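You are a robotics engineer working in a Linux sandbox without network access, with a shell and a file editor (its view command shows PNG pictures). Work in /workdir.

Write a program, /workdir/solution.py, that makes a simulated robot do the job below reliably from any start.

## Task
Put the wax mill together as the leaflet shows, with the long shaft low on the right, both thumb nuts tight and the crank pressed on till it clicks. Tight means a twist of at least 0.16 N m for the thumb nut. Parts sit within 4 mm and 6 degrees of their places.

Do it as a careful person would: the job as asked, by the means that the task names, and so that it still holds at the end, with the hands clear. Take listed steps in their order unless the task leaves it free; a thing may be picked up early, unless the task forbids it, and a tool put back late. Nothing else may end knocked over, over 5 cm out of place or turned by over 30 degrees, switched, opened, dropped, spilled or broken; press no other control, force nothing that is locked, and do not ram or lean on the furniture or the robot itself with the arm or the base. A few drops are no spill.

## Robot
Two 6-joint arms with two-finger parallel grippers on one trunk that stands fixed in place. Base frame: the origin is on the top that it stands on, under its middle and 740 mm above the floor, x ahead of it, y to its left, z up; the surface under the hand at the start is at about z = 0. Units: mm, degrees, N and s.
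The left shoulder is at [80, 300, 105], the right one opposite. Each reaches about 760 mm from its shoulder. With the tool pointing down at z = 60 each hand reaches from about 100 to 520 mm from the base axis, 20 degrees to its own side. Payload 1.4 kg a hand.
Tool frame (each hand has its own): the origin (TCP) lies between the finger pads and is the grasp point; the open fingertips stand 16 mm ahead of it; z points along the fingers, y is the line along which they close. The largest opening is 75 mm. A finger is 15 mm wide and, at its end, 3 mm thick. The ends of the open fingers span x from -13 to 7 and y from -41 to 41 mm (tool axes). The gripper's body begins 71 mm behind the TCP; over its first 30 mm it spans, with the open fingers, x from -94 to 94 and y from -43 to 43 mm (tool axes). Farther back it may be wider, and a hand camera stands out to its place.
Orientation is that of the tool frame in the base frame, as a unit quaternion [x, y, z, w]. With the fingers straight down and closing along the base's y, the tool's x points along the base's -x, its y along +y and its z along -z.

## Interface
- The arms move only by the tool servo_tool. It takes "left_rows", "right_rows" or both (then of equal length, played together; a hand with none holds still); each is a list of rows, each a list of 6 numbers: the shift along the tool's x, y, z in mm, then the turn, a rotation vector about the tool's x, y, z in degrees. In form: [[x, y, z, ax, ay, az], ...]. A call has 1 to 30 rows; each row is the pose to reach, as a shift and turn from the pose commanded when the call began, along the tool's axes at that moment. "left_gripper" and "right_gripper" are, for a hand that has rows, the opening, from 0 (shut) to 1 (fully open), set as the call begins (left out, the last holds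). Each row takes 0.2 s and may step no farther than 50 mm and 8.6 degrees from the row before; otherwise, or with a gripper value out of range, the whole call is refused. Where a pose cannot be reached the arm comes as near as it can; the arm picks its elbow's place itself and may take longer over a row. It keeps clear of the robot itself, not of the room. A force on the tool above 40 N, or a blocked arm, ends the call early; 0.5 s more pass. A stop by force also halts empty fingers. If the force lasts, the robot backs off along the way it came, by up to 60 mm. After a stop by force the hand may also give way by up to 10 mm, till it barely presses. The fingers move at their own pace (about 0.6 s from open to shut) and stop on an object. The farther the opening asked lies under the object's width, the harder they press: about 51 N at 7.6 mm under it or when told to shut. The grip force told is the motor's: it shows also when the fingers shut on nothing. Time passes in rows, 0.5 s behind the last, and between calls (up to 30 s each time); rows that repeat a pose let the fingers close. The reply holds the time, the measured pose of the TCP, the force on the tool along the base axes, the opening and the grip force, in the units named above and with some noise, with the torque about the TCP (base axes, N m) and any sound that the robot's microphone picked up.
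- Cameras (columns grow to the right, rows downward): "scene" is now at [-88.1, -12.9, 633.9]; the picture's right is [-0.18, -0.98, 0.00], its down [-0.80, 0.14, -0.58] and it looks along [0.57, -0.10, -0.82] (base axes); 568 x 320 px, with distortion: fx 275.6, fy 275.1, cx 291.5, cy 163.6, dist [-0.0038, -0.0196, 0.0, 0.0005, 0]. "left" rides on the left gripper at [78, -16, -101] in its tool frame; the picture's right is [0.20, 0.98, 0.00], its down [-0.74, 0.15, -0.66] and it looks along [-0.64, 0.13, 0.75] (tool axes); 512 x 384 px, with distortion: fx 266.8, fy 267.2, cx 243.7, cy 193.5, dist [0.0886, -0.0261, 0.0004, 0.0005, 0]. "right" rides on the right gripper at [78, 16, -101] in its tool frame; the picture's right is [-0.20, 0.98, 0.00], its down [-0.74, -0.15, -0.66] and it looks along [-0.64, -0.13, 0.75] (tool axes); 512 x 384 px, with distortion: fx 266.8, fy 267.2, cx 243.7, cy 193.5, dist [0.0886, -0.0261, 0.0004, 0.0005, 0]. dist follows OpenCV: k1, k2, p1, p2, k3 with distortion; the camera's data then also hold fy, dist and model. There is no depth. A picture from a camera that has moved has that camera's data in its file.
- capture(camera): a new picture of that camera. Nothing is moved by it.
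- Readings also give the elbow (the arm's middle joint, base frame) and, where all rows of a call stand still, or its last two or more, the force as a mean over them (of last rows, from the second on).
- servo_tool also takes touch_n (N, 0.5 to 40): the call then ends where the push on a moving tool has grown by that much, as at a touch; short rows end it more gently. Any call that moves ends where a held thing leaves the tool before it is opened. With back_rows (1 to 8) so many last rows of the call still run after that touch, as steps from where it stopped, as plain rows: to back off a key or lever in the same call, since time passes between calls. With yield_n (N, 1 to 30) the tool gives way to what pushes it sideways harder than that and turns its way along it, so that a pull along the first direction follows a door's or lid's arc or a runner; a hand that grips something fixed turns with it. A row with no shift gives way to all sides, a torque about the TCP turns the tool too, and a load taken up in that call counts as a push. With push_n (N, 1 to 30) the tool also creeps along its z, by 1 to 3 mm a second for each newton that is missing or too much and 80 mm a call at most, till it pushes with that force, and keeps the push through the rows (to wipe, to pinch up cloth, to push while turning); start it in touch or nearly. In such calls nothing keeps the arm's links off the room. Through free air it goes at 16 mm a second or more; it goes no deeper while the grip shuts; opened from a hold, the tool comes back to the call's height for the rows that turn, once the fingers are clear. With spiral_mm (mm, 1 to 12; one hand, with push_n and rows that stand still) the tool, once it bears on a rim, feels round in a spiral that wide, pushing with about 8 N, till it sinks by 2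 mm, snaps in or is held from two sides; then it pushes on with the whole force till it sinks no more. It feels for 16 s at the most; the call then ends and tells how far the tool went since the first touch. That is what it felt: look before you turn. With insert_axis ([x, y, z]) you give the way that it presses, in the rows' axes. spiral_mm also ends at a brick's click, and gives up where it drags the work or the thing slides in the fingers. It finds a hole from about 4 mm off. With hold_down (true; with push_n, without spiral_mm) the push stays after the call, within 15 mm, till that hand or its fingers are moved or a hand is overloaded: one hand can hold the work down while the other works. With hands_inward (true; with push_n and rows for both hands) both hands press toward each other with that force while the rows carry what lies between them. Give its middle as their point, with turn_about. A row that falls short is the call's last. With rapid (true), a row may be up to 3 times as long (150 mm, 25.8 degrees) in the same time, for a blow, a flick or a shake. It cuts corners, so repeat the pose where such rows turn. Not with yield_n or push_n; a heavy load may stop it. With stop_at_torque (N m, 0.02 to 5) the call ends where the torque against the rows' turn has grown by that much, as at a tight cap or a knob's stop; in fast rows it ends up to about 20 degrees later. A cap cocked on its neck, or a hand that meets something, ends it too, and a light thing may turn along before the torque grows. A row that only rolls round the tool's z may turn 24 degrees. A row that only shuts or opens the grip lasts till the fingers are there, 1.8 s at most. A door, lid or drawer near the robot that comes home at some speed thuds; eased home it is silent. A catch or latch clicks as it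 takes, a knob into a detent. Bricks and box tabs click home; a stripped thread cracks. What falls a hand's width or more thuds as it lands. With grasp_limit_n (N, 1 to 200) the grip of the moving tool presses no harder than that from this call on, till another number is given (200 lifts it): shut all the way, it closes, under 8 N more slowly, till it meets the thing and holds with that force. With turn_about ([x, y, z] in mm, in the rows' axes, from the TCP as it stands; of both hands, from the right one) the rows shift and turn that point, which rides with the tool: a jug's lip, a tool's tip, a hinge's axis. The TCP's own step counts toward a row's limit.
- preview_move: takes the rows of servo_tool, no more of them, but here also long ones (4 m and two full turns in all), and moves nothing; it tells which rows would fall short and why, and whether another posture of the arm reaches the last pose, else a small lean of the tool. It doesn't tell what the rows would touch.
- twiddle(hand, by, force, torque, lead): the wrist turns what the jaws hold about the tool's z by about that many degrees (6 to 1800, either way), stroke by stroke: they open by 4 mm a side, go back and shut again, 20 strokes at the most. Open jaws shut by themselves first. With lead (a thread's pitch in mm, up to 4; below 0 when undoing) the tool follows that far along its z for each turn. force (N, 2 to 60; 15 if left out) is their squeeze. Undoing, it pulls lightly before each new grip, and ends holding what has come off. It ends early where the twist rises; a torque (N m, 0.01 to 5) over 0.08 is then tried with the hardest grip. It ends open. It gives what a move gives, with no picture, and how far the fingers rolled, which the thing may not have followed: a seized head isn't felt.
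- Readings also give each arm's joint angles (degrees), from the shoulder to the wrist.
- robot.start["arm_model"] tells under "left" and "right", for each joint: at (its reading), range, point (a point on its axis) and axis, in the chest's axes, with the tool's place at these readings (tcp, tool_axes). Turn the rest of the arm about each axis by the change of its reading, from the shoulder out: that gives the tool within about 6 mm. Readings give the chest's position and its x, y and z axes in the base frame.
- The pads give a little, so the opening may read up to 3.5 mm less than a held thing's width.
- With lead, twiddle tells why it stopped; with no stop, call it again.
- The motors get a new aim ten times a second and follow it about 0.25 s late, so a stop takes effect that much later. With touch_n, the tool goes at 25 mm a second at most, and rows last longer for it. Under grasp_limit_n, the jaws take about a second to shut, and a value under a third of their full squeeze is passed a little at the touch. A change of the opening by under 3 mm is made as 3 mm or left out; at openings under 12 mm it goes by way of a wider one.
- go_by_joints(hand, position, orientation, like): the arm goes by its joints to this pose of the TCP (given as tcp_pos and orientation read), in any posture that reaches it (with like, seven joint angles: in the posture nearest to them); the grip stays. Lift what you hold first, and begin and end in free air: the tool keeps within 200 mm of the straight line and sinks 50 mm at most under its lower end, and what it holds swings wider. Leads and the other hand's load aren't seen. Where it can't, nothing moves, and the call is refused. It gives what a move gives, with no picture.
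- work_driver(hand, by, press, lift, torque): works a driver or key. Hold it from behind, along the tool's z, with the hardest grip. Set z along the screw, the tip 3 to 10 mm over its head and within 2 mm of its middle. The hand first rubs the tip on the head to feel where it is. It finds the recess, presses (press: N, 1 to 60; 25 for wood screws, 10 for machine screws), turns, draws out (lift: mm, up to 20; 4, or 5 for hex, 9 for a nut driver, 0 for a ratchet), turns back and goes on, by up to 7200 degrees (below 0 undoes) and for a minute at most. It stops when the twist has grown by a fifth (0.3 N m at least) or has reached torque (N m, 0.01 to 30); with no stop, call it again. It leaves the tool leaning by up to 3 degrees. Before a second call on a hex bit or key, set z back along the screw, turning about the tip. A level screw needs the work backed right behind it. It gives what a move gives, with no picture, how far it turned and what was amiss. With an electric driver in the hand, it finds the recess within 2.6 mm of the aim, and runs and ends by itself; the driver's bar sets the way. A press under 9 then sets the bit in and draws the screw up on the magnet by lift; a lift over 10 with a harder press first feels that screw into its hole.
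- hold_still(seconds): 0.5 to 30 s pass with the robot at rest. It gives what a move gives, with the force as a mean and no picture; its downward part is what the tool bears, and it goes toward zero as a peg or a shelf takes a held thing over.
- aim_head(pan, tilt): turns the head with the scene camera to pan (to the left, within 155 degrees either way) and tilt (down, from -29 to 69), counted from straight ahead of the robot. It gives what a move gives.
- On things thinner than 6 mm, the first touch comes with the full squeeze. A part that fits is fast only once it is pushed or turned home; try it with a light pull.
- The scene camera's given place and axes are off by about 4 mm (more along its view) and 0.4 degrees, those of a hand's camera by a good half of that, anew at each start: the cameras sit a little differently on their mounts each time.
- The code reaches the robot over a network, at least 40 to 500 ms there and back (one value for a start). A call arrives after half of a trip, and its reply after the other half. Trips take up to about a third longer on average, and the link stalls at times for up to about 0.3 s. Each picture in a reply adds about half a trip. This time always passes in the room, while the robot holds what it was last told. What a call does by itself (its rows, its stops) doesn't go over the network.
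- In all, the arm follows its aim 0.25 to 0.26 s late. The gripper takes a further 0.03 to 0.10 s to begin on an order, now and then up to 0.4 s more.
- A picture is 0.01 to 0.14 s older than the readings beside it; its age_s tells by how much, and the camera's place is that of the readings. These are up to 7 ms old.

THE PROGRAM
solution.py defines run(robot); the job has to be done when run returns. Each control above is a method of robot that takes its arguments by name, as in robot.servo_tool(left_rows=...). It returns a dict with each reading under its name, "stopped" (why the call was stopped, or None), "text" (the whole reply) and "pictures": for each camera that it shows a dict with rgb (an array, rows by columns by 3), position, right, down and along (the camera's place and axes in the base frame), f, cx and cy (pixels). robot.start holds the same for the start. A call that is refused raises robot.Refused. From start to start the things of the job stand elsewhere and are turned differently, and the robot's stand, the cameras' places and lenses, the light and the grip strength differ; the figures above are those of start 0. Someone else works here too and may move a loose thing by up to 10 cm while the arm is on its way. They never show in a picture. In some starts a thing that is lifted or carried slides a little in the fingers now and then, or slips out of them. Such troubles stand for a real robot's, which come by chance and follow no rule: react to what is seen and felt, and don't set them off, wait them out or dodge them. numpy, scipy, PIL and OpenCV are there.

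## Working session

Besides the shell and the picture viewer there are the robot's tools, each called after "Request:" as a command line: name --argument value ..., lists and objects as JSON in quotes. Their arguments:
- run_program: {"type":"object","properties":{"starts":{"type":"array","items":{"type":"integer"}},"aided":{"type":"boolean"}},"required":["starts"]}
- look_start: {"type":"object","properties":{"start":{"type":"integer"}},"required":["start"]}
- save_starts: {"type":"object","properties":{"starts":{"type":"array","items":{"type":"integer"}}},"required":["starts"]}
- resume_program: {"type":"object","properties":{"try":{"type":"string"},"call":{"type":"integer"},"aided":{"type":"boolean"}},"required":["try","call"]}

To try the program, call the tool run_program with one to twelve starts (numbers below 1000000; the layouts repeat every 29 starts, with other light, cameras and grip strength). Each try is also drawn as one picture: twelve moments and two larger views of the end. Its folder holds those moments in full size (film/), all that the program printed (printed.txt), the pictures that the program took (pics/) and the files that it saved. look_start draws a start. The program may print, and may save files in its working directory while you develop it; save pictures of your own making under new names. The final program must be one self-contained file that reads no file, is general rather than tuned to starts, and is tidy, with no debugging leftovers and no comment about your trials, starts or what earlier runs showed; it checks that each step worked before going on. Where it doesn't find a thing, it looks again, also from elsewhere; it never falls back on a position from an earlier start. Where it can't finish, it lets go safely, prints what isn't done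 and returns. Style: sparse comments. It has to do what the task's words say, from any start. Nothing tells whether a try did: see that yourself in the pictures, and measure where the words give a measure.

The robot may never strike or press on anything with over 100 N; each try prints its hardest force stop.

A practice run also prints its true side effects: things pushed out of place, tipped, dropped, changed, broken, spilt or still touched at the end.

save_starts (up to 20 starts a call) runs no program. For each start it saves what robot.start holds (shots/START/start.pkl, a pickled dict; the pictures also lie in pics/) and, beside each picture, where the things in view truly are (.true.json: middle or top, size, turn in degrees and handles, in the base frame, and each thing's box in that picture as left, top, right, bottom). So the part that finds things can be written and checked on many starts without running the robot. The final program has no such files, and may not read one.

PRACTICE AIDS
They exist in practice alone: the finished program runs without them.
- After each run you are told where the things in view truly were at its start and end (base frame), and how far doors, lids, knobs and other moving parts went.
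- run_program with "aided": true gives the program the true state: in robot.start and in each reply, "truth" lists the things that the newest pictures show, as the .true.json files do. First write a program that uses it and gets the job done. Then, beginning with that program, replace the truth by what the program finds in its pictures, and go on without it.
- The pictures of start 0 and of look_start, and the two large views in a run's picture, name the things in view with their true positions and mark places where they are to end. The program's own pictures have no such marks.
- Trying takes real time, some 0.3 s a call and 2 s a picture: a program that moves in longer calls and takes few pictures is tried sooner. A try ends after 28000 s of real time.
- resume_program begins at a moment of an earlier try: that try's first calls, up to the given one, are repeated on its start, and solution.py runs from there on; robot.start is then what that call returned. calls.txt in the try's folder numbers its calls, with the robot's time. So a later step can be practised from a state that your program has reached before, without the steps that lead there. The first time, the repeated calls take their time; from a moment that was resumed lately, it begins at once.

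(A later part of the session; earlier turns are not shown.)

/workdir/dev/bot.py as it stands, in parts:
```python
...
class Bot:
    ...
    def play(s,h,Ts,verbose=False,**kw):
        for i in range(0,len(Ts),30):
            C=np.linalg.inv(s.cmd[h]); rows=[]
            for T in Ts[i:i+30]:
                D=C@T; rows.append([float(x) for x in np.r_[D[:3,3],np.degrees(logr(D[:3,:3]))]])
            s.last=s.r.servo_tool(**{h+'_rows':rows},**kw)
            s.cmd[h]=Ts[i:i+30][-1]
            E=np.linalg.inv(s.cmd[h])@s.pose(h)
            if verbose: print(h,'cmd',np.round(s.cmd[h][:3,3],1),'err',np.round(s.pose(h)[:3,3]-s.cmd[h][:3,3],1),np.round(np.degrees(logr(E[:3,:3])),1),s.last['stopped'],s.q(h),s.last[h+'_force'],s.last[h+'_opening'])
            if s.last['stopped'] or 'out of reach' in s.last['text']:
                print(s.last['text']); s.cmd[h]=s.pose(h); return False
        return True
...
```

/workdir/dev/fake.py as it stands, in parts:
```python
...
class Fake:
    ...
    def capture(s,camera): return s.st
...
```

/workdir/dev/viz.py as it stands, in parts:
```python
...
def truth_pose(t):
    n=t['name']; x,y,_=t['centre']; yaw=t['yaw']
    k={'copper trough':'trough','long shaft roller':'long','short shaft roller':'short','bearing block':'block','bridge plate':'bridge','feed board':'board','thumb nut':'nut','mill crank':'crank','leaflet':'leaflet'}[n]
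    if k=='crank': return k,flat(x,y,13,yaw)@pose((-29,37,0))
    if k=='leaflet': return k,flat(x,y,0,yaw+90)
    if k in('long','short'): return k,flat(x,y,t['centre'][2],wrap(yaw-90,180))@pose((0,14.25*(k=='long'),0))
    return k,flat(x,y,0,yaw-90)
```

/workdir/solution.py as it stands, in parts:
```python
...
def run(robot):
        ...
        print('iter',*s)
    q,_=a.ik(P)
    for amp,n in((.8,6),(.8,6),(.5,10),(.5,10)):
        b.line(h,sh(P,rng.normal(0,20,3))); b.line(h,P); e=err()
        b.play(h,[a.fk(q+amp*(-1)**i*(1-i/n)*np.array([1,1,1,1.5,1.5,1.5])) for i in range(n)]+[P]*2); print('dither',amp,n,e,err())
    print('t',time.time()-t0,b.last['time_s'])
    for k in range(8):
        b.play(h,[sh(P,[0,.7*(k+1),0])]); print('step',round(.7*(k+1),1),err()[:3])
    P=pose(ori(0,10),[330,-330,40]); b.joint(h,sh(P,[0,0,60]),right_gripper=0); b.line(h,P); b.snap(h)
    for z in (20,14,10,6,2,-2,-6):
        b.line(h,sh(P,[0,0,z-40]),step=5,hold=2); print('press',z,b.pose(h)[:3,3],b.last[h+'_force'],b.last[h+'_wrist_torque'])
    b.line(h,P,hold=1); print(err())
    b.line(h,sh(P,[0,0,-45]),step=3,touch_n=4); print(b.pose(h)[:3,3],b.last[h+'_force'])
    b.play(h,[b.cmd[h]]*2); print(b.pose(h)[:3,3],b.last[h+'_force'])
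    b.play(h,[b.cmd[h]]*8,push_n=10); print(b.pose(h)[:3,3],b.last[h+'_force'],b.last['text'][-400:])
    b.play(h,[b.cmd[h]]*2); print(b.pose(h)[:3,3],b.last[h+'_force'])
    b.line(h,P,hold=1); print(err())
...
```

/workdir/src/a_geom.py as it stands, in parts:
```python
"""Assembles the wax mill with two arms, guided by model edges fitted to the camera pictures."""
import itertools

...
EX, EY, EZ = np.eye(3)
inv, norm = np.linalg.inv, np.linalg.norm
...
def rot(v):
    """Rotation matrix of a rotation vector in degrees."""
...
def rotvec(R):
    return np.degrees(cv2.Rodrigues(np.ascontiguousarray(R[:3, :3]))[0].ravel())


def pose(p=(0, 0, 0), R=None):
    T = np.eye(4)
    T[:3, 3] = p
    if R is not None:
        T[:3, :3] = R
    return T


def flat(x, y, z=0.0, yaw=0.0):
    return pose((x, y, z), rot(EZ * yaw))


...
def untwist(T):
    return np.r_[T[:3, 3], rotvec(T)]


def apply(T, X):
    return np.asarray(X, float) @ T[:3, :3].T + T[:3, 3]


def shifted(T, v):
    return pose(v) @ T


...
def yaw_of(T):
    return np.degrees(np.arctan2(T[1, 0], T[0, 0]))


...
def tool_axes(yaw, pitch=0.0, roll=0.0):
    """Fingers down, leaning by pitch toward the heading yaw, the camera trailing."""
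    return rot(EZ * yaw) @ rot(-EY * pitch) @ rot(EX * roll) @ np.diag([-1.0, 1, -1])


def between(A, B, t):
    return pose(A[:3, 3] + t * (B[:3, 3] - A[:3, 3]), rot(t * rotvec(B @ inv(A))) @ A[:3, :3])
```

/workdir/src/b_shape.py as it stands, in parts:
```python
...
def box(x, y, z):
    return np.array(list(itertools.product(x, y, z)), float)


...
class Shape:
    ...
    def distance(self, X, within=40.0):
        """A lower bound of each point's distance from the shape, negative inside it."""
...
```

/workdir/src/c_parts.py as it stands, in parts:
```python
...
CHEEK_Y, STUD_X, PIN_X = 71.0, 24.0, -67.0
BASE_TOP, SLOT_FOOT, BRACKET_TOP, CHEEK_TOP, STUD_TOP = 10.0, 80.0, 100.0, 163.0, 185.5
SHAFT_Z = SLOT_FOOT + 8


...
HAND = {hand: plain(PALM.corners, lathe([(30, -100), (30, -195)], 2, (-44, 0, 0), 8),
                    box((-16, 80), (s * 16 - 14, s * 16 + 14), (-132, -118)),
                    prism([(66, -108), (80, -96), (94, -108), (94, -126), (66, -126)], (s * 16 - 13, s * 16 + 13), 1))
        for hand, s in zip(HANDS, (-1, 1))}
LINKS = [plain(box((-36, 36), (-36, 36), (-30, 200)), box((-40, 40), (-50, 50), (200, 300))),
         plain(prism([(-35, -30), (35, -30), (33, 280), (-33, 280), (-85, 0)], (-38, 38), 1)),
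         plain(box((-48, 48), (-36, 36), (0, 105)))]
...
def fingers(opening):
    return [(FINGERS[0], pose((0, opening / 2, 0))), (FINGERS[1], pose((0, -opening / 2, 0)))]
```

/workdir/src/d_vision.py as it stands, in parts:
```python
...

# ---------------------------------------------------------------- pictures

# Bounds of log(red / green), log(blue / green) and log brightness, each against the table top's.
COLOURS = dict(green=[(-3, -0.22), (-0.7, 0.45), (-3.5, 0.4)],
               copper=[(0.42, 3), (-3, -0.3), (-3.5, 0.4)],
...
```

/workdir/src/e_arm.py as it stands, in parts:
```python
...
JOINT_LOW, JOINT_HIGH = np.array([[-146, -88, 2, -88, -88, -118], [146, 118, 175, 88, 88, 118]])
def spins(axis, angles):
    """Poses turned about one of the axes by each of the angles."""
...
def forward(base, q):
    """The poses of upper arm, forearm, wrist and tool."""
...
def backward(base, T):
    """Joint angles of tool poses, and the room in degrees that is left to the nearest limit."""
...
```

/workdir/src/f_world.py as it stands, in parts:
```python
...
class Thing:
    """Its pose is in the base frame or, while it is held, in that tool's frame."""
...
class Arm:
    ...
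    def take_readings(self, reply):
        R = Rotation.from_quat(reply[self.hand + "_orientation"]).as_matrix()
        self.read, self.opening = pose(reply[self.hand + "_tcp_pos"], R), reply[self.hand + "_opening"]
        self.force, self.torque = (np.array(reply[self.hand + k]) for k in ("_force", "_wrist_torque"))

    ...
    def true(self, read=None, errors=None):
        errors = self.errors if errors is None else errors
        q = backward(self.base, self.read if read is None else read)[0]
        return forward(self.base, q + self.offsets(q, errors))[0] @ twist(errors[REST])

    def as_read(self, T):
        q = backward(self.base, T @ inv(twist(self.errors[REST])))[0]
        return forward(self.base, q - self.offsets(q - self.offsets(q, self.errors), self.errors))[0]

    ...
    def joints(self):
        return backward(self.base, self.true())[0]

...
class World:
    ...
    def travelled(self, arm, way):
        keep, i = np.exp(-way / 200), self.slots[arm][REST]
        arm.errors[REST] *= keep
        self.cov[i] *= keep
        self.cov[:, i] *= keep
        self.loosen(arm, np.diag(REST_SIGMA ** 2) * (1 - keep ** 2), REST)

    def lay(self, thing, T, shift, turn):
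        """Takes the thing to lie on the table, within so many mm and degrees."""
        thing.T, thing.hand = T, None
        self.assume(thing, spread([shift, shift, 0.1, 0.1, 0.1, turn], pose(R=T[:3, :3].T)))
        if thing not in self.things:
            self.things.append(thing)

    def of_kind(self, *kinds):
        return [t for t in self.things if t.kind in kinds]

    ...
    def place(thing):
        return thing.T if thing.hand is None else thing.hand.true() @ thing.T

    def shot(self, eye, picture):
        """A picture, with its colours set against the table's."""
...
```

View /workdir/tmp/a.png

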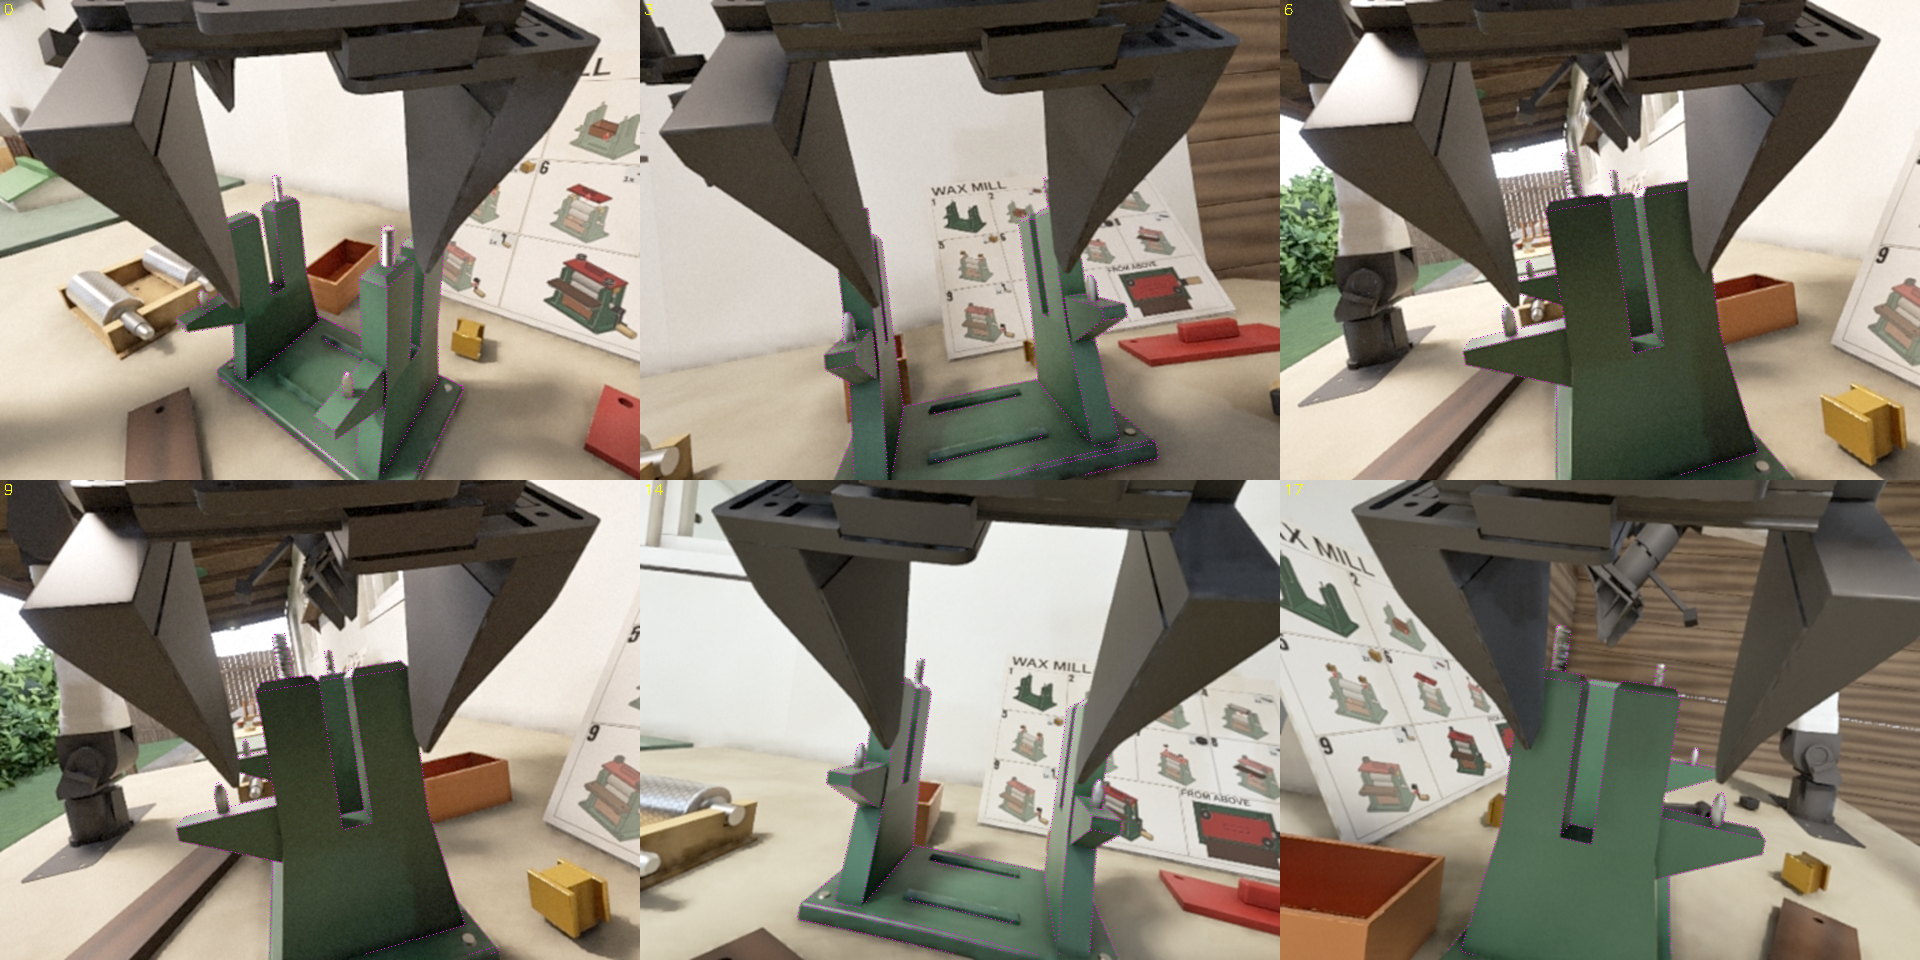

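```bash
cd /workdir && python3 - <<'E'
s=open('src/c_parts.py').read()
s=s.replace("box((-16, 80), (s * 16 - 14, s * 16 + 14), (-132, -118)),","box((-16, 80), (s * 16 - 9, s * 16 + 9), (-131, -119)),")
s=s.replace('''SHAFT_Z = SLOT_FOOT + 8
''','''SHAFT_Z, BLOCK_Z, BRIDGE_Z, SHOULDER_Y = 88.0, 140.0, 170.0, -93.5
''')
open('src/c_parts.py','w').write(s)
s=open('src/d_vision.py').read()
s=s.replace("green=[(-3, -0.22)","green=[(-3, -0.15)")
open('src/d_vision.py','w').write(s)
E
cat > src/g_motion.py <<'E'
from f_world import *


# ---------------------------------------------------------------- moving the arms

class Trouble(Exception):
    """A step did not go as it should."""


@functools.cache
def skin(shape, step):
    return shape.skin(step)


def hand_points(arm, opening, fine=True):
    """Points on the hand, each with the room that it needs beyond that of the fingertips."""
    tips = np.vstack([apply(T, skin(shape, 6 if fine else 18)) for shape, T in fingers(opening)])
    body = skin(HAND[arm.hand], 12 if fine else 24)
    return np.r_[tips, body], np.r_[np.clip(-tips[:, 2] / 30, 0, 1.5), np.full(len(body), 2.0)]


def clearance(arm, q, points, bodies, within=25.0):
    """The least distance of hand and forearm from the table and the bodies, for each posture."""
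    tool, links = forward(arm.base, q)
    parts = [(tool, points[0]), (links[:, 1], skin(LINKS[1], 35)), (links[:, 2], skin(LINKS[2], 30))]
    X = np.concatenate([P @ T[:, :3, :3].swapaxes(1, 2) + T[:, None, :3, 3] for T, P in parts], 1)
    d = np.minimum(X[..., 2], within)
    for shape, T in bodies:
        corners = apply(T, shape.corners)
        near = ((X > corners.min(0) - within) & (X < corners.max(0) + within)).all(-1)
        if near.any():
            d[near] = np.minimum(d[near], shape.distance(apply(inv(T), X[near]), within))
    n = len(points[0])
    own = (X[:, :n:4] - links[:, None, 0, :3, 3]) @ links[:, 0, :3, :3]
    own = LINKS[0].distance(own.reshape(-1, 3), within + 10).reshape(len(q), -1).min(1) - 10
    return np.minimum(np.minimum((d[:, :n] - points[1]).min(1), d[:, n:].min(1) - 3), own)


def lines(poses, step, turn=7.0):
    """The poses after the first, joined by straight steps."""
    way = []
    for A, B in zip(poses, poses[1:]):
        n = int(max(norm(B[:3, 3] - A[:3, 3]) / step, norm(rotvec(B @ inv(A))) / turn) - 1e-6) + 1
        way += [between(A, B, k / n) for k in range(1, n + 1)]
    return way


def joint_lines(stops, step):
    return np.vstack([stops[:1]] + [np.linspace(a, b, int(norm((b - a) * JOINT_WORTH) / step) + 2)[1:]
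                                    for a, b in zip(stops, stops[1:])])


JOINT_WORTH = np.array([7.0, 7, 6, 4.5, 4.5, 3.5])


class Mover(World):
    def __init__(self, robot):
        super().__init__(robot.start)
        self.robot, self.random = robot, np.random.default_rng(0)

    def call(self, control, **arguments):
        try:
            reply = getattr(self.robot, control)(**arguments)
        except self.robot.Refused as refusal:
            raise Trouble(str(refusal))
        for arm in self.arms:
            before = arm.read
            arm.take_readings(reply)
            self.travelled(arm, norm(untwist(inv(before) @ arm.read) * [1, 1, 1, 4, 4, 4]))
        return reply

    def look(self, eye):
        return self.shot(eye, self.robot.capture(camera=eye.hand)["pictures"][eye.hand])

    def obstacles(self, arm, but=()):
        things = [(t.shape, self.place(t)) for t in self.things if t.hand is not arm and t not in but]
        return things + self.fixtures + [body for other in self.arms if other is not arm for body in other.bodies()]

    def play(self, arm, poses, opening=None, pressing=False, **options):
        """Runs the tool through true poses and returns the last reply.

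        Unless the tool is pressing, its command counts as reached, so that the arm's droop is made up for."""
        if not pressing:
            arm.aim = arm.read
        if opening is not None:
            options[arm.hand + "_gripper"] = float(np.clip(opening / 75, 0, 1))
        aims = lines([arm.aim] + [arm.as_read(T) for T in poses], 48, 8.4)
        for k in range(0, len(aims), 30):
            rows = [untwist(inv(arm.aim) @ T).tolist() for T in aims[k:k + 30]]
            reply = self.call("servo_tool", **{arm.hand + "_rows": rows}, **options)
            arm.aim = aims[k:k + 30][-1]
            if reply["stopped"] or "out of reach" in reply["text"]:
                arm.aim = arm.read
                reply["stopped"] = reply["stopped"] or "out of reach"
                break
        return reply

    def run_free(self, arm, poses, **options):
        reply = self.play(arm, poses, **options)
        if reply["stopped"]:
            raise Trouble(f"the {arm.hand} arm was stopped: {reply['stopped']}")

    def straight(self, arm, *stops, step=20.0, **options):
        self.run_free(arm, lines([arm.true(), *stops], step), **options)

    def settle(self, arm, T, within=0.7, tries=3):
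        for _ in range(tries):
            if norm(untwist(inv(T) @ arm.true()) * [1, 1, 1, 1.3, 1.3, 1.3]) < within:
                break
            self.straight(arm, T)

    def route(self, arm, goal, opening):
        """Postures on a short, free way; what is held stays low."""
        start, bodies = arm.joints(), self.obstacles(arm)
        X, room = hand_points(arm, opening, False)
        if arm.load:
            held = apply(arm.load.T, skin(arm.load.shape, 16))
            X, room = np.r_[X, held], np.r_[room, np.zeros(len(held))]
        ends = np.array([start, goal])
        tight = clearance(arm, ends, (X, room), bodies)

        def free(q, margin):
            away = norm((q[:, None] - ends) * JOINT_WORTH, axis=2)
            return clearance(arm, q, (X, room), bodies) > np.minimum((tight - 1.5 + away / 12).min(1), margin)

        for margin, wide in ((18, 0.5), (18, 1), (12, 1.6), (6, 1.2)):
            n = 200
            size = self.random.uniform(0.1, 1, (n, 1, 1)) * wide
            sway = self.random.normal(size=(n, 2, 6)) * [22, 16, 16, 22, 18, 22] + [0, -28, -8, 22, 0, 0]
            along = np.sort(self.random.uniform(-0.2, 1.2, (n, 2, 1)), 1).clip(0, 1)
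            via = np.clip(start + along * (goal - start) + size * sway, JOINT_LOW + 4, JOINT_HIGH - 4)
            via[::2, 1] = via[::2, 0]
            via[0] = start
            stops = np.concatenate([np.tile(start, (n, 1, 1)), via, np.tile(goal, (n, 1, 1))], 1)
            tool = forward(arm.base, via)[0]
            cost = norm(np.diff(stops, axis=1) * JOINT_WORTH, axis=2).sum(1) + tool[..., 2, 3].max(1) * bool(arm.load)
            usable = backward(arm.base, tool)[1].min(1) > 2
            usable[0] = True
            for k in np.argsort(cost):
                if usable[k] and free(via[k], margin).all():
                    q = joint_lines(stops[k], 12)
                    if free(q[::5], margin).all() and free(q, margin).all():
                        return stops[k]
        raise Trouble(f"no free way for the {arm.hand} arm")

    def travel(self, arm, T, opening=None, then=()):
        goal, room = backward(arm.base, T)
        if room < 0:
            raise Trouble("a pose is out of reach")
        q = joint_lines(self.route(arm, goal, max(arm.opening, opening or 0)), 3)
        tool = forward(arm.base, q)[0]
        turn = np.degrees(norm(np.diff(tool[:, :3, :3], axis=0), axis=(1, 2)) / np.sqrt(2))
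        pace = np.max([norm(np.diff(tool[:, :3, 3], axis=0), axis=1) / (32 if arm.load else 42), turn / 7.6,
                       np.abs(np.diff(q, axis=0)).max(1) / 10], 0)
        done = np.r_[0, np.cumsum(pace + 1e-6)]
        marks = np.r_[0.35, np.linspace(1, done[-1] - 0.9, int(done[-1])), done[-1] - 0.3] if done[-1] > 3 else []
        q = np.array([np.interp([*marks, done[-1]], done, joint) for joint in q.T]).T
        self.run_free(arm, [*forward(arm.base, q)[0], *then], opening=opening)

    def grip(self, arm, opening, **options):
        return self.play(arm, [arm.true(arm.aim)], opening, pressing=True, **options)
E
sed -i 's/^import itertools/import functools\nimport itertools/' src/a_geom.py
cat > src/h_plan.py <<'E'
from g_motion import *


# ---------------------------------------------------------------- choosing grasps

@dataclasses.dataclass
class Grasp:
    T: np.ndarray
    width: float
    cost: float

    @property
    def opening(self):
        return min(self.width + 24, 75)


def grasps(width, pads, yaws, pitches, cost=0.0, best_pitch=20, rolls=(0,)):
    """Grasps that put the middle of the fingers' ends at the pad points; cheap ones are near the middle."""
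    return [Grasp(pose(p, tool_axes(yaw, pitch, roll)) @ pose(-8 * EZ), width,
                  cost + norm(np.subtract(p, np.mean(pads, 0))) / 12 + (abs(pitch - best_pitch) + abs(roll)) / 10)
            for p in pads for yaw in yaws for pitch in pitches for roll in rolls]


def row(x, ys, z):
    return [(x, y, z) for y in ys]


PITCHES = range(0, 46, 5)
GRASPS = dict(
    trough=grasps(58, row(0, range(-48, 49, 4), 37), [90], range(-10, 46, 5))
    + [g for x in (-27.5, 27.5) for g in grasps(3, row(x, range(-40, 41, 4), 37), [90], range(-10, 46, 5), 2)]
    + [g for y in (-56.5, 56.5) for g in grasps(3, [(-8, y, 35), (0, y, 35)], [0], range(20, 46, 5), 4)],
    long=grasps(44, row(0, range(-42, 43, 6), -4), [-90, 90], PITCHES),
    short=grasps(44, row(0, range(-42, 43, 6), -4), [90], PITCHES),
    block=grasps(27, [(0, 0, 24)], [0], PITCHES),
    bridge=grasps(13.6, row(0, (-8, 0, 8), 20), [90], PITCHES) + grasps(59, [(0, 0, 20)], [0], PITCHES, 3),
    board=grasps(48, row(0, range(-48, 49, 8), 12), [90], PITCHES),
    nut=grasps(30, [(0, 0, 12.5)], [0], PITCHES),
    crank=grasps(26, row(57.7, (-50, -42), 0), [90, -90], PITCHES, rolls=(-15, 0, 15)))
HALF_TURN, ROLLED = spins(2, [0, 180]), spins(1, np.arange(0, 360, 10))
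SYMMETRIES = dict(trough=HALF_TURN, long=ROLLED, short=np.r_[ROLLED, ROLLED @ HALF_TURN[1]], block=HALF_TURN,
                  bridge=HALF_TURN, board=HALF_TURN, nut=spins(2, np.arange(0, 360, 15)), crank=np.eye(4)[None])


@dataclasses.dataclass
class Approach:
    """The poses that a part passes on its way in, and the shifts by which the opened hand may leave."""
    way: np.ndarray
    exits: list
    cost: float = 0.0


@dataclasses.dataclass
class Plan:
    arm: Arm
    grasp: Grasp
    picked: np.ndarray
    approach: Approach
    final: bool = True


STANDOFF, LIFT = pose(-50 * EZ), pose(30 * EZ)


class Planner(Mover):
    def way_is_free(self, arm, stops, opening, bodies, least):
        q, room = backward(arm.base, np.array([stops[0], *lines(stops, 8)]))
        points = hand_points(arm, opening)
        return room.min() > 1 and all(clearance(arm, q[k::4], points, bodies, 12).min() > least
                                      for k in range(min(4, len(q))))

    def can_pick(self, arm, thing, T, grasp):
        tool, bodies = T @ grasp.T, self.obstacles(arm, [thing])
        return (self.way_is_free(arm, [tool], grasp.opening, bodies + [(thing.shape, T)], 0.5)
                and self.way_is_free(arm, [tool @ STANDOFF, tool @ pose(-14 * EZ)], grasp.opening, bodies, 4)
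                and self.way_is_free(arm, [tool, LIFT @ tool], grasp.width, bodies, 1))

    def exit_from(self, arm, thing, tool, opening, exits):
        """The first of the ways out that is free."""
        bodies = self.obstacles(arm, [thing])
        for shifts in exits:
            stops = [tool] + [shifted(tool, v) for v in shifts] if shifts else [tool, tool @ STANDOFF]
            if self.way_is_free(arm, stops, opening, bodies, 0):
                return stops[1:]
        return None

    def can_put(self, arm, thing, approach, grasp):
        tools, bodies = approach.way @ grasp.T, self.obstacles(arm, [thing])
        return (self.way_is_free(arm, tools[-1:], grasp.width + 4, bodies, 1)
                and self.way_is_free(arm, tools, grasp.width, bodies, 1.5)
                and self.exit_from(arm, thing, tools[-1], grasp.width + 5, approach.exits) is not None)

    @staticmethod
    def pick_costs(arm, thing, T):
        """The part's poses that look like T, and a cost for each grasp of each; infinite out of reach."""
        poses = T @ SYMMETRIES[thing.kind]
        tools = poses @ np.array([g.T for g in GRASPS[thing.kind]])[:, None]
        q, room = backward(arm.base, np.stack([tools, tools @ STANDOFF, LIFT @ tools]))
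        room = np.where(tools[..., 2, 2] < -0.55, room.min(0), -1)
        return poses, np.where(room > 3, 30 / np.maximum(room, 1) + np.abs(q[0, ..., 5]) / 60
                               + 8 * np.abs(tools[..., 2, 1]), np.inf)

    @staticmethod
    def put_costs(arm, options, approaches):
        tools = np.array([a.way for a in approaches]) @ np.array([g.T for g in options])[:, None, None]
        q, room = backward(arm.base, tools)
        room = room.min(-1)
        return np.where(room > 3, 40 / np.maximum(room, 1) + np.abs(q[..., -1, 5]) / 60
                        + [a.cost for a in approaches], np.inf)

    def plans(self, thing, T, approaches, arms, patience=150):
        """Ways to take a part from the pose T and put it in with one grasp, the best first."""
        options, found = GRASPS[thing.kind], []
        for arm in arms:
            poses, pick = self.pick_costs(arm, thing, T)
            put = self.put_costs(arm, options, approaches)
            found += [(g.cost + a.min() + b.min(), arm, g, poses, a, b) for g, a, b in zip(options, pick, put)]
        for cost, arm, grasp, poses, pick, put in sorted(found, key=lambda f: f[0])[:patience]:
            if cost == np.inf:
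                break
            ways = (approaches[k] for k in np.argsort(put)[:5] if put[k] < np.inf)
            approach = next((a for a in ways if self.can_put(arm, thing, a, grasp)), None)
            if approach:
                ways = (poses[k] for k in np.argsort(pick)[:5] if pick[k] < np.inf)
                picked = next((P for P in ways if self.can_pick(arm, thing, P, grasp)), None)
                if picked is not None:
                    yield Plan(arm, grasp, picked, approach)

    def approaches(self, kind, side=1):
        """The ways into the mill for a part; side tells the left one of a pair from the right one."""
        F = self.of_kind("frame")[0].T
        out, up = [None], [[45 * EZ]]
        if kind == "trough":
            ways = [([(-135, 0, 21), (0, 0, 21), (0, 0, BASE_TOP + tilt / 2)], rot(-EY * tilt), tilt / 2)
                    for tilt in (0, 4, 8)]
            exits = [[28 * EZ, (-125, 0, 28)], [(-5, 0, 26), (-125, 0, 26)]]
        elif kind in ("long", "short"):
            ways = [([(0, 0, 203), (0, 0, 175), (0, 0, SHAFT_Z + 44 * (kind == "short"))], None, 0)]
            rise = 110 if kind == "long" else 70
            exits = [[rise * EZ], *out]
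        elif kind == "block":
            ways, exits = [([(0, side * CHEEK_Y, z) for z in (188, 167, BLOCK_Z + 3)], None, 0)], up + out
        elif kind == "bridge":
            ways, exits = [([(0, 0, z) for z in (203, STUD_TOP + 3, BRIDGE_Z)], None, 0)], out + up
        elif kind == "nut":
            ways = [([(side * STUD_X, side * CHEEK_Y, z) for z in (203, STUD_TOP + 3, STUD_TOP - 5)], None, 0)]
            exits = out + up
        elif kind == "board":
            ways = [([(PIN_X - 30, 0, 135), (PIN_X, 0, 119), (PIN_X, 0, 107)], rot(-EY * tilt), tilt / 4)
                    for tilt in (16, 19, 22)]
            exits = [[(-10, 0, 26), (-60, 0, 40)]]
        else:
            ways = [([(0, SHOULDER_Y - y, SHAFT_Z) for y in (45, 19, 0)], rot(EY * spin), abs(spin - 30) / 20)
                    for spin in range(-90, 91, 10)]
            exits = out
        return [Approach(np.array([F @ pose(p, R) @ S for p in stops]), exits, cost)
                for stops, R, cost in ways for S in SYMMETRIES[kind]]

    def resting_places(self, thing):
        """Poses on free table, in front of the mill and beside it, where a part may be gripped anew."""
        F, bodies = self.of_kind("frame")[0].T, self.obstacles(None, [thing])
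        bodies = [(t.shape, t.T) for t in self.things if t is not thing and t.hand is None] + self.fixtures
        height, X = -thing.shape.low[2], skin(thing.shape, 16)
        places = []
        for x, y in itertools.product(range(130, 420, 35), range(-420, 421, 35)):
            for yaw in range(0, {"nut": 1, "crank": 360, "long": 360}.get(thing.kind, 180), 30):
                places.append(flat(x, y, height, yaw))
        places = np.array(places)
        X = (X @ places[:, :3, :3].swapaxes(1, 2) + places[:, None, :3, 3]).reshape(-1, 3)
        room = np.min([shape.distance(apply(inv(T), X), 60.0) for shape, T in bodies], 0)
        room = room.reshape(len(places), -1).min(1)
        return places[room > 22], room[room > 22]

    def plan(self, thing, side):
        """A plan that fits the part, or else one that lays it down where such a plan exists."""
        approaches = self.approaches(thing.kind, side)
        direct = next(self.plans(thing, thing.T, approaches, self.arms), None)
        if direct:
            return direct
        options = GRASPS[thing.kind]
        places, room = self.resting_places(thing)
        costs = []
        for arm in self.arms:
            put = self.put_costs(arm, options, approaches).min(1) + [g.cost for g in options]
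            good = (k for k in np.argsort(put)[:150] if put[k] < np.inf and any(
                self.can_put(arm, thing, approaches[j], options[k])
                for j in np.argsort(self.put_costs(arm, [options[k]], approaches)[0])[:3]))
            for k in itertools.islice(good, 2):
                tools = places[:, None] @ SYMMETRIES[thing.kind] @ options[k].T
                spare = backward(arm.base, np.stack([tools, tools @ STANDOFF]))[1].min(0)
                spare = np.where(tools[..., 2, 2] < -0.55, spare, -1).max(1)
                costs.append(np.where(spare > 8, put[k] + 60 / np.maximum(spare, 1), np.inf))
        if costs:
            cost = np.min(costs, 0) + 120 / room + norm(places[:, :2, 3] - thing.T[:2, 3], axis=1) / 150
            hops = [Approach(np.array([LIFT @ P, pose(4 * EZ) @ P, P]) @ S, [None], c)
                    for P, c in zip(places, cost) if c < np.inf for S in SYMMETRIES[thing.kind][::max(1, len(SYMMETRIES[thing.kind]) // 8)]]
            hops = sorted(hops, key=lambda a: a.cost)[:400]
            for plan in itertools.islice(self.plans(thing, thing.T, hops, self.arms), 12):
                if next(self.plans(thing, plan.approach.way[-1], approaches, self.arms), None):
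                    plan.final = False
                    return plan
        raise Trouble(f"no grasp was found for the {thing.kind}")
E
sed -i 's/^import functools/import dataclasses\nimport functools/' src/a_geom.py
cat > dev/layout.py <<'E'
from viz import *
import glob
def things_of(n):
    seen={}
    for f in sorted(glob.glob(f'/workdir/shots/{n}/pics/*.true.json')):
        for t in json.load(open(f))['things']: seen[(t['name'],tuple(t['centre']))]=t
    out=[truth_pose(t) for t in seen.values()]
    s=[T for k,T in out if k=='short']; l=[T for k,T in out if k=='long']
    c=s[0][:2,3]-[45,0] if s else l[0][:2,3]+[45,0]
    return out+[('cradle',flat(*c)),('frame',flat(c[0]+35,c[1]-290))]
class Still:
    class Refused(Exception): pass
    def __init__(s,n): s.start=pickle.load(open(f'/workdir/shots/{n}/start.pkl','rb'))
E
cat > tmp/t.py <<'E'
from layout import *
from h_plan import *
order=[('trough',1),('long',1),('short',1),('block',1),('block',-1),('bridge',1),('nut',1),('nut',-1),('board',1),('crank',1)]
for n in eval(sys.argv[1]):
    W=Planner(Still(n))
    for k,T in things_of(n): W.lay(Thing(k,T),T,1,1)
    for a in W.arms: a.read=forward(a.base,np.array([a.side*70,-20,95,60,0,0.]))[0]
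    F=W.of_kind('frame')[0].T; print('start',n,F[:2,3])
    for k,side in order:
        c=[t for t in W.of_kind(k) if not t.fitted]
        if not c:
            t=Thing(k,None); W.lay(t,W.approaches(k,side)[0].way[-1],1,1); t.fitted=True; continue
        t=max(c,key=lambda t:side*t.T[1,3]); s='  %-6s %4d %4d %4d: '%(k,*t.T[:2,3],yaw_of(t.T)); t0=time.time()
        for rep in range(3):
            try: p=W.plan(t,side)
            except Trouble as e: s+=' FAIL'; t.T=W.approaches(k,side)[0].way[-1]; break
            g=p.grasp.T; tool=p.approach.way@g; pad=apply(g,8*EZ)
            s+=' %s w%d pad(%d,%d) pitch%d room %d/%d put%s'%(p.arm.hand[0],p.grasp.width,*np.round(pad[:2]),round(np.degrees(np.arcsin(-g[2,0]))),backward(p.arm.base,p.picked@g)[1],backward(p.arm.base,tool)[1].min(),tool[-1][:3,2].round(1))
            t.T=p.approach.way[-1]
            if p.final: break
            s+=' via %d,%d |'%tuple(t.T[:2,3])
        t.fitted=True; print(s,'%.1fs'%(time.time()-t0))
E
./py tmp/t.py "[0,1,3]"
```

```text
start 0 [348. -50.]
  trough  485  151   -9:  l w3 pad(28,0) pitch30 room 23/46 put[-0.  -0.5 -0.9] 0.6s
  long    268  239    0:  l w44 pad(0,0) pitch20 room 35/45 put[ 0.7 -0.3 -0.6] 0.1s
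  short   358  240    0:  l w44 pad(0,0) pitch20 room 34/31 put[ 0.5 -0.3 -0.8] 0.1s
  block   189   30  -34:  l w27 pad(0,0) pitch40 room 33/20 put[ 0.6  0.  -0.8] 0.0s
  block   258 -195 -106:  r w27 pad(0,0) pitch30 room 32/17 put[ 0.5  0.  -0.9] 0.1s
  bridge  447 -315   -1:  r w59 pad(0,0) pitch40 room 45/20 put[ 0.6  0.  -0.8] 0.0s
  nut     344 -466 -156:  r w30 pad(0,0) pitch35 room 37/25 put[ 0.4  0.4 -0.8] 0.0s
  board   451  -98  164:  r w48 pad(0,16) pitch15 room 32/28 put[ 0.3  0.3 -0.9] 1.2s
  crank   301 -246  -26:  r w26 pad(58,-50) pitch25 room 44/29 put[ 0.2  0.4 -0.9] 0.1s
start 1 [348.   0.]
  trough  534   35  102:  r w58 pad(0,0) pitch40 room 28/48 put[ 0.   0.6 -0.8] via 165,70 | r w3 pad(-28,0) pitch30 room 58/47 put[ 0.   0.5 -0.9] 7.1s
  long    268  289    0:  l w44 pad(0,0) pitch20 room 25/48 put[ 0.7 -0.3 -0.6] 0.1s
  short   358  290    0:  l w44 pad(0,0) pitch20 room 26/34 put[ 0.5 -0.3 -0.8] 0.1s
  block   174 -251 -114:  l w27 pad(0,0) pitch45 room 40/31 put[ 0.7  0.  -0.7] 0.0s
  block   365 -481 -106:  r w27 pad(0,0) pitch35 room 33/19 put[ 0.6  0.  -0.8] 0.0s
  bridge  461 -222   23:  r w59 pad(0,0) pitch45 room 45/21 put[ 0.7  0.  -0.7] 0.2s
  nut     384 -364 -129:  r w30 pad(0,0) pitch40 room 32/27 put[ 0.5  0.5 -0.8] 0.0s
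  board   188 -113 -112:  l w48 pad(0,0) pitch25 room 43/40 put[ 0.3 -0.4 -0.9] 0.1s
  crank   279 -231   17:  r w26 pad(58,-50) pitch25 room 10/33 put[ 0.2  0.4 -0.9] 0.3s
start 3 [348. -50.]
  trough  492  251  -14:  l w58 pad(0,0) pitch20 room 19/41 put[ 0.3 -0.  -0.9] via 410,420 | l w3 pad(28,0) pitch30 room 54/46 put[-0.  -0.5 -0.9] 6.2s
  long    268  239    0:  l w44 pad(0,0) pitch20 room 35/45 put[ 0.7 -0.3 -0.6] 0.1s
  short   358  240    0:  l w44 pad(0,0) pitch20 room 34/31 put[ 0.5 -0.3 -0.8] 0.1s
  block   381 -185  -21:  FAIL 0.6s
  block   328 -411  129:  r w27 pad(0,0) pitch30 room 39/17 put[ 0.5  0.  -0.9] 0.0s
  bridge  170 -144   -2:  l w13 pad(0,0) pitch45 room 58/25 put[-0.  -0.7 -0.7] 0.0s
  nut     160 -480   94:  r w30 pad(0,0) pitch35 room 19/25 put[ 0.4  0.4 -0.8] 0.0s
  board   527  -36  121:  r w48 pad(0,24) pitch30 room 25/45 put[ 0.3  0.5 -0.8] 1.3s
  crank   328 -277   39:  r w26 pad(58,-50) pitch10 room 38/11 put[ 0.2 -0.2 -1. ] 0.1s
```

```bash
cd /workdir && python3 - <<'E'
s=open('src/h_plan.py').read()
i=s.index('    @staticmethod\n    def pick_costs'); j=s.index('    def approaches')
s=s[:i]+'''    @staticmethod
    def table_costs(arm, tools):
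        """How hard tool poses at the table are to come to and to leave; infinite out of reach."""
        q, room = backward(arm.base, np.stack([tools, tools @ STANDOFF, LIFT @ tools]))
        room = np.where(tools[..., 2, 2] < -0.55, room.min(0), -1)
        cost = 30 / np.maximum(room, 1) + np.abs(q[0, ..., 5]) / 60 + 8 * np.abs(tools[..., 2, 1])
        return np.where(room > 3, cost, np.inf)

    @staticmethod
    def mill_costs(arm, tools, approaches):
        q, room = backward(arm.base, np.array([a.way for a in approaches]) @ tools[:, None, None])
        room = room.min(-1)
        cost = 40 / np.maximum(room, 1) + np.abs(q[..., -1, 5]) / 60 + [a.cost for a in approaches]
        return np.where(room > 3, cost, np.inf)

'''+s[j:]
i=s.index('    def resting_places')
s=s[:i]+'''    def resting_places(self, thing):
        """Poses on free table where a part may be laid down, with a cost for each."""
        bodies = [(t.shape, t.T) for t in self.things if t is not thing and t.hand is None] + self.fixtures
        yaws = range(0, {"nut": 1, "crank": 360, "long": 360}.get(thing.kind, 180), 30)
        places = np.array([flat(x, y, -thing.shape.low[2], yaw)
                           for x in range(130, 450, 35) for y in range(-420, 421, 35) for yaw in yaws])
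        X = (skin(thing.shape, 30) @ places[:, :3, :3].swapaxes(1, 2) + places[:, None, :3, 3]).reshape(-1, 3)
        room = np.min([shape.distance(apply(inv(T), X), 60.0) for shape, T in bodies], 0)
        room = room.reshape(len(places), -1).min(1)
        cost = 120 / np.maximum(room, 1) + norm(places[:, :2, 3] - self.place(thing)[:2, 3], axis=1) / 150
        return places[room > 25], cost[room > 25]

    def plan(self, thing, side):
        """A plan that fits the part, or else one that lays it down where it can be gripped anew."""
        options, turns = GRASPS[thing.kind], SYMMETRIES[thing.kind]
        approaches, poses = self.approaches(thing.kind, side), thing.T @ turns
        tools, own = np.array([g.T for g in options]), np.array([g.cost for g in options])
        pick = np.array([self.table_costs(arm, poses @ tools[:, None]) for arm in self.arms])
        put = np.array([self.mill_costs(arm, tools, approaches) for arm in self.arms])

        @functools.cache
        def picked(a, g):
            return next((poses[k] for k, in cheapest(pick[a, g], 5)
                         if self.can_pick(self.arms[a], thing, poses[k], options[g])), None)

        @functools.cache
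        def approach(a, g):
            return next((approaches[k] for k, in cheapest(put[a, g], 5)
                         if self.can_put(self.arms[a], thing, approaches[k], options[g])), None)

        for a, g in cheapest(own + pick.min(2) + put.min(2), 250):
            if approach(a, g) and picked(a, g) is not None:
                return Plan(self.arms[a], options[g], picked(a, g), approach(a, g))

        places, spot = self.resting_places(thing)
        places = places[:, None] @ turns[::max(1, len(turns) // 12)]
        legs = []
        for costs, works in ((pick, picked), (put, approach)):
            found = [(a, g) for a in (0, 1) for g in itertools.islice(
                (g for g, in cheapest(own + costs[a].min(1), 250) if works(a, g) is not None), 4)]
            legs.append((found, np.array([self.table_costs(self.arms[a], places @ tools[g]) + own[g] + costs[a, g].min()
                                          for a, g in found])))
        (firsts, down), (seconds, up) = legs
        if firsts and seconds:
            for i, j, p in cheapest(down.min(2)[:, None] + 1.5 * up.min(2) + spot, 300):
                (a, g), (b, h) = firsts[i], seconds[j]
                P = places[p, down[i, p].argmin()]
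                hop = Approach(np.array([LIFT @ P, pose(4 * EZ) @ P, P]), [None])
                if (self.can_put(self.arms[a], thing, hop, options[g])
                        and self.can_pick(self.arms[b], thing, places[p, up[j, p].argmin()], options[h])):
                    return Plan(self.arms[a], options[g], picked(a, g), hop, False)
        raise Trouble(f"no grasp was found for the {thing.kind}")
'''
s=s.replace('''class Planner(Mover):''','''def cheapest(costs, count):
    """The indices of the least finite costs, in order."""
    order = np.argsort(costs, None)[:count]
    return zip(*np.unravel_index(order[np.isfinite(costs.ravel()[order])], costs.shape))


class Planner(Mover):''')
open('src/h_plan.py','w').write(s)
E
./py tmp/t.py "range(0,20,2)" > tmp/o1.txt & ./py tmp/t.py "range(1,20,2)" > tmp/o2.txt; wait; cat tmp/o1.txt tmp/o2.txt | grep -v "long \|short " | grep "start\|via\|FAIL\|trough\|crank"
```

```text
start 0 [348. -50.]
  trough  485  151   -9:  l w3 pad(28,0) pitch30 room 23/46 put[-0.  -0.5 -0.9] 0.5s
  crank   301 -246  -26:  r w26 pad(58,-50) pitch25 room 44/29 put[ 0.2  0.4 -0.9] 0.1s
start 2 [348.  50.]
  trough  484  143  -84:  l w3 pad(28,0) pitch30 room 51/43 put[-0.  -0.5 -0.9] 0.8s
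  nut     159 -271  -19:  FAIL 0.2s
  crank   234 -153   24:  r w26 pad(58,-50) pitch25 room 23/35 put[ 0.2  0.4 -0.9] 0.2s
start 4 [348. -50.]
  trough  508  247 -119:  l w3 pad(28,0) pitch30 room 57/46 put[-0.  -0.5 -0.9] 0.7s
  nut     140 -292  155:  FAIL 0.2s
  crank   277 -314    3:  r w26 pad(58,-50) pitch5 room 37/14 put[ 0.  -0.1 -1. ] 0.1s
start 6 [ 298. -100.]
  trough  527  144  -70:  l w3 pad(28,0) pitch30 room 33/49 put[-0.  -0.5 -0.9] 0.7s
  block   410 -182 -159:  FAIL 0.2s
  block   329 -242  142:  FAIL 0.2s
  crank   300 -335    1:  r w26 pad(58,-50) pitch15 room 38/14 put[ 0.  -0.3 -1. ] 0.0s
start 8 [348.  50.]
  trough  644   99  125:  l w3 pad(0,-56) pitch45 room 30/64 put[ 0.4 -0.6 -0.7] via 305,-140 | r w3 pad(-28,-4) pitch25 room 44/40 put[ 0.   0.4 -0.9] 3.6s
  crank   362 -200  -20:  r w26 pad(58,-50) pitch25 room 43/35 put[ 0.2  0.4 -0.9] 0.1s
start 10 [348.  50.]
  trough  463  158  -24:  l w58 pad(0,4) pitch20 room 19/40 put[ 0.2 -0.3 -0.9] via 200,105 | l w3 pad(28,-4) pitch25 room 34/41 put[-0.  -0.4 -0.9] 5.5s
  block   466  -18 -125:  r w27 pad(0,0) pitch20 room 31/32 put[ 0.   0.3 -0.9] via 130,-105 | l w27 pad(0,0) pitch35 room 58/22 put[ 0.6  0.  -0.8] 0.3s
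  crank   219 -201   16:  r w26 pad(58,-50) pitch25 room 19/35 put[ 0.2  0.4 -0.9] 0.2s
start 12 [298. 100.]
  trough  486  362  -28:  l w3 pad(28,-4) pitch25 room 33/35 put[-0.  -0.4 -0.9] 0.9s
  block   286  -62   88:  r w27 pad(0,0) pitch20 room 47/29 put[-0.2  0.3 -0.9] via 270,-105 | l w27 pad(0,0) pitch35 room 69/20 put[ 0.6  0.  -0.8] 0.6s
  nut     -17 -154  135:  r w30 pad(0,0) pitch15 room 27/43 put[ 0.2  0.1 -1. ] via 270,-105 | l w30 pad(0,0) pitch30 room 63/21 put[ 0.4 -0.3 -0.9] 0.5s
  crank   134  -44   -5:  r w26 pad(58,-50) pitch25 room 32/31 put[ 0.   0.4 -0.9] 0.2s
start 14 [348. 100.]
  trough  598  338  -58:  l w3 pad(28,8) pitch35 room 24/34 put[-0.  -0.6 -0.8] 1.3s
  block   116   24  -22:  r w27 pad(0,0) pitch20 room 11/44 put[ 0.   0.3 -0.9] via 130,-35 | l w27 pad(0,0) pitch30 room 48/19 put[ 0.5  0.  -0.9] 0.3s
  nut     158 -268   14:  FAIL 0.2s
  crank   167 -129   10:  r w26 pad(58,-50) pitch25 room 35/26 put[ 0.   0.4 -0.9] 0.2s
start 16 [ 298. -100.]
  trough  420   74 -168:  l w3 pad(28,0) pitch30 room 50/49 put[-0.  -0.5 -0.9] 0.6s
  crank   161 -330    8:  r w26 pad(58,-50) pitch15 room 31/14 put[ 0.  -0.3 -1. ] 0.0s
start 18 [348.  50.]
  trough  584  216  120:  l w3 pad(28,8) pitch35 room 20/40 put[-0.  -0.6 -0.8] 1.7s
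  block   135 -463  153:  r w27 pad(0,0) pitch20 room 29/43 put[ 0.3 -0.2 -0.9] via 305,-420 | r w27 pad(0,0) pitch40 room 23/20 put[ 0.6  0.  -0.8] 0.4s
  crank   278 -197    3:  r w26 pad(58,-50) pitch25 room 29/35 put[ 0.2  0.4 -0.9] 0.1s
start 1 [348.   0.]
  trough  534   35  102:  r w58 pad(0,0) pitch40 room 28/48 put[ 0.   0.6 -0.8] via 165,70 | r w3 pad(-28,0) pitch30 room 58/47 put[ 0.   0.5 -0.9] 6.2s
  crank   279 -231   17:  r w26 pad(58,-50) pitch25 room 10/33 put[ 0.2  0.4 -0.9] 0.3s
start 3 [348. -50.]
  trough  492  251  -14:  l w58 pad(0,0) pitch20 room 19/39 put[ 0.3 -0.  -0.9] via 445,420 | l w3 pad(28,0) pitch30 room 61/46 put[-0.  -0.5 -0.9] 5.3s
  block   381 -185  -21:  FAIL 0.2s
  crank   328 -277   39:  r w26 pad(58,-50) pitch10 room 38/11 put[ 0.2 -0.2 -1. ] 0.1s
start 5 [348.  50.]
  trough  508  269  -70:  l w3 pad(28,0) pitch30 room 52/43 put[-0.  -0.5 -0.9] 0.8s
  block   352  -87 -140:  r w27 pad(0,0) pitch45 room 35/28 put[ 0.   0.7 -0.7] via 200,-35 | l w27 pad(0,0) pitch35 room 49/22 put[ 0.6  0.  -0.8] 0.4s
  crank   329 -226   -3:  r w26 pad(58,-50) pitch25 room 28/35 put[ 0.2  0.4 -0.9] 0.1s
start 7 [348.  50.]
  trough  471  348  -93:  l w3 pad(28,-4) pitch25 room 54/41 put[-0.  -0.4 -0.9] 0.7s
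  block   459   -8  -17:  FAIL 0.2s
  crank   217 -139   23:  l w26 pad(58,-42) pitch20 room 27/29 put[ 0.9 -0.3 -0.3] 0.2s
start 9 [348. -50.]
  trough  510  120 -119:  l w3 pad(28,0) pitch30 room 53/46 put[-0.  -0.5 -0.9] 0.6s
  crank   343 -274   -9:  r w26 pad(58,-50) pitch25 room 25/29 put[ 0.2  0.4 -0.9] 0.1s
start 11 [298. 100.]
  trough  468  245  161:  l w3 pad(28,-4) pitch25 room 20/35 put[-0.  -0.4 -0.9] 2.0s
  block   271  -78 -128:  r w27 pad(0,0) pitch20 room 50/44 put[ 0.   0.3 -0.9] via 130,-35 | l w27 pad(0,0) pitch30 room 48/16 put[ 0.5  0.  -0.9] 0.3s
  block   283 -284   -1:  r w27 pad(0,0) pitch20 room 34/44 put[ 0.   0.3 -0.9] via 130,-35 | l w27 pad(0,0) pitch40 room 37/17 put[ 0.6  0.  -0.8] 0.3s
  crank   251 -173   13:  r w26 pad(58,-50) pitch25 room 27/31 put[ 0.   0.4 -0.9] 0.2s
start 13 [348. -50.]
  trough  497  206   72:  l w3 pad(28,0) pitch30 room 59/46 put[-0.  -0.5 -0.9] 0.6s
  crank   172 -182   -6:  r w26 pad(58,-50) pitch25 room 28/29 put[ 0.2  0.4 -0.9] 0.1s
start 15 [348.  50.]
  trough  524  184   89:  l w58 pad(0,0) pitch20 room 37/39 put[-0.  -0.3 -0.9] via 130,-105 | l w3 pad(28,-4) pitch25 room 54/41 put[-0.  -0.4 -0.9] 5.0s
  crank   296 -106    4:  r w26 pad(58,-50) pitch25 room 42/35 put[ 0.2  0.4 -0.9] 0.1s
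start 17 [ 298. -100.]
  trough  448  -26  105:  l w58 pad(0,0) pitch30 room 26/52 put[ 0.4 -0.3 -0.9] via 445,70 | l w3 pad(28,0) pitch30 room 58/49 put[-0.  -0.5 -0.9] 4.9s
  crank   271 -280  -37:  r w26 pad(58,-50) pitch25 room 39/22 put[ 0.2  0.4 -0.9] 0.1s
start 19 [348.   0.]
  trough  517  244  166:  l w3 pad(-8,56) pitch20 room 39/35 put[ 0.3 -0.2 -0.9] via 200,105 | r w3 pad(-28,0) pitch30 room 58/47 put[ 0.   0.5 -0.9] 5.6s
  board   566   65  173:  FAIL 0.3s
  crank   259 -126  -21:  r w26 pad(58,-50) pitch25 room 38/33 put[ 0.2  0.4 -0.9] 0.1s
```

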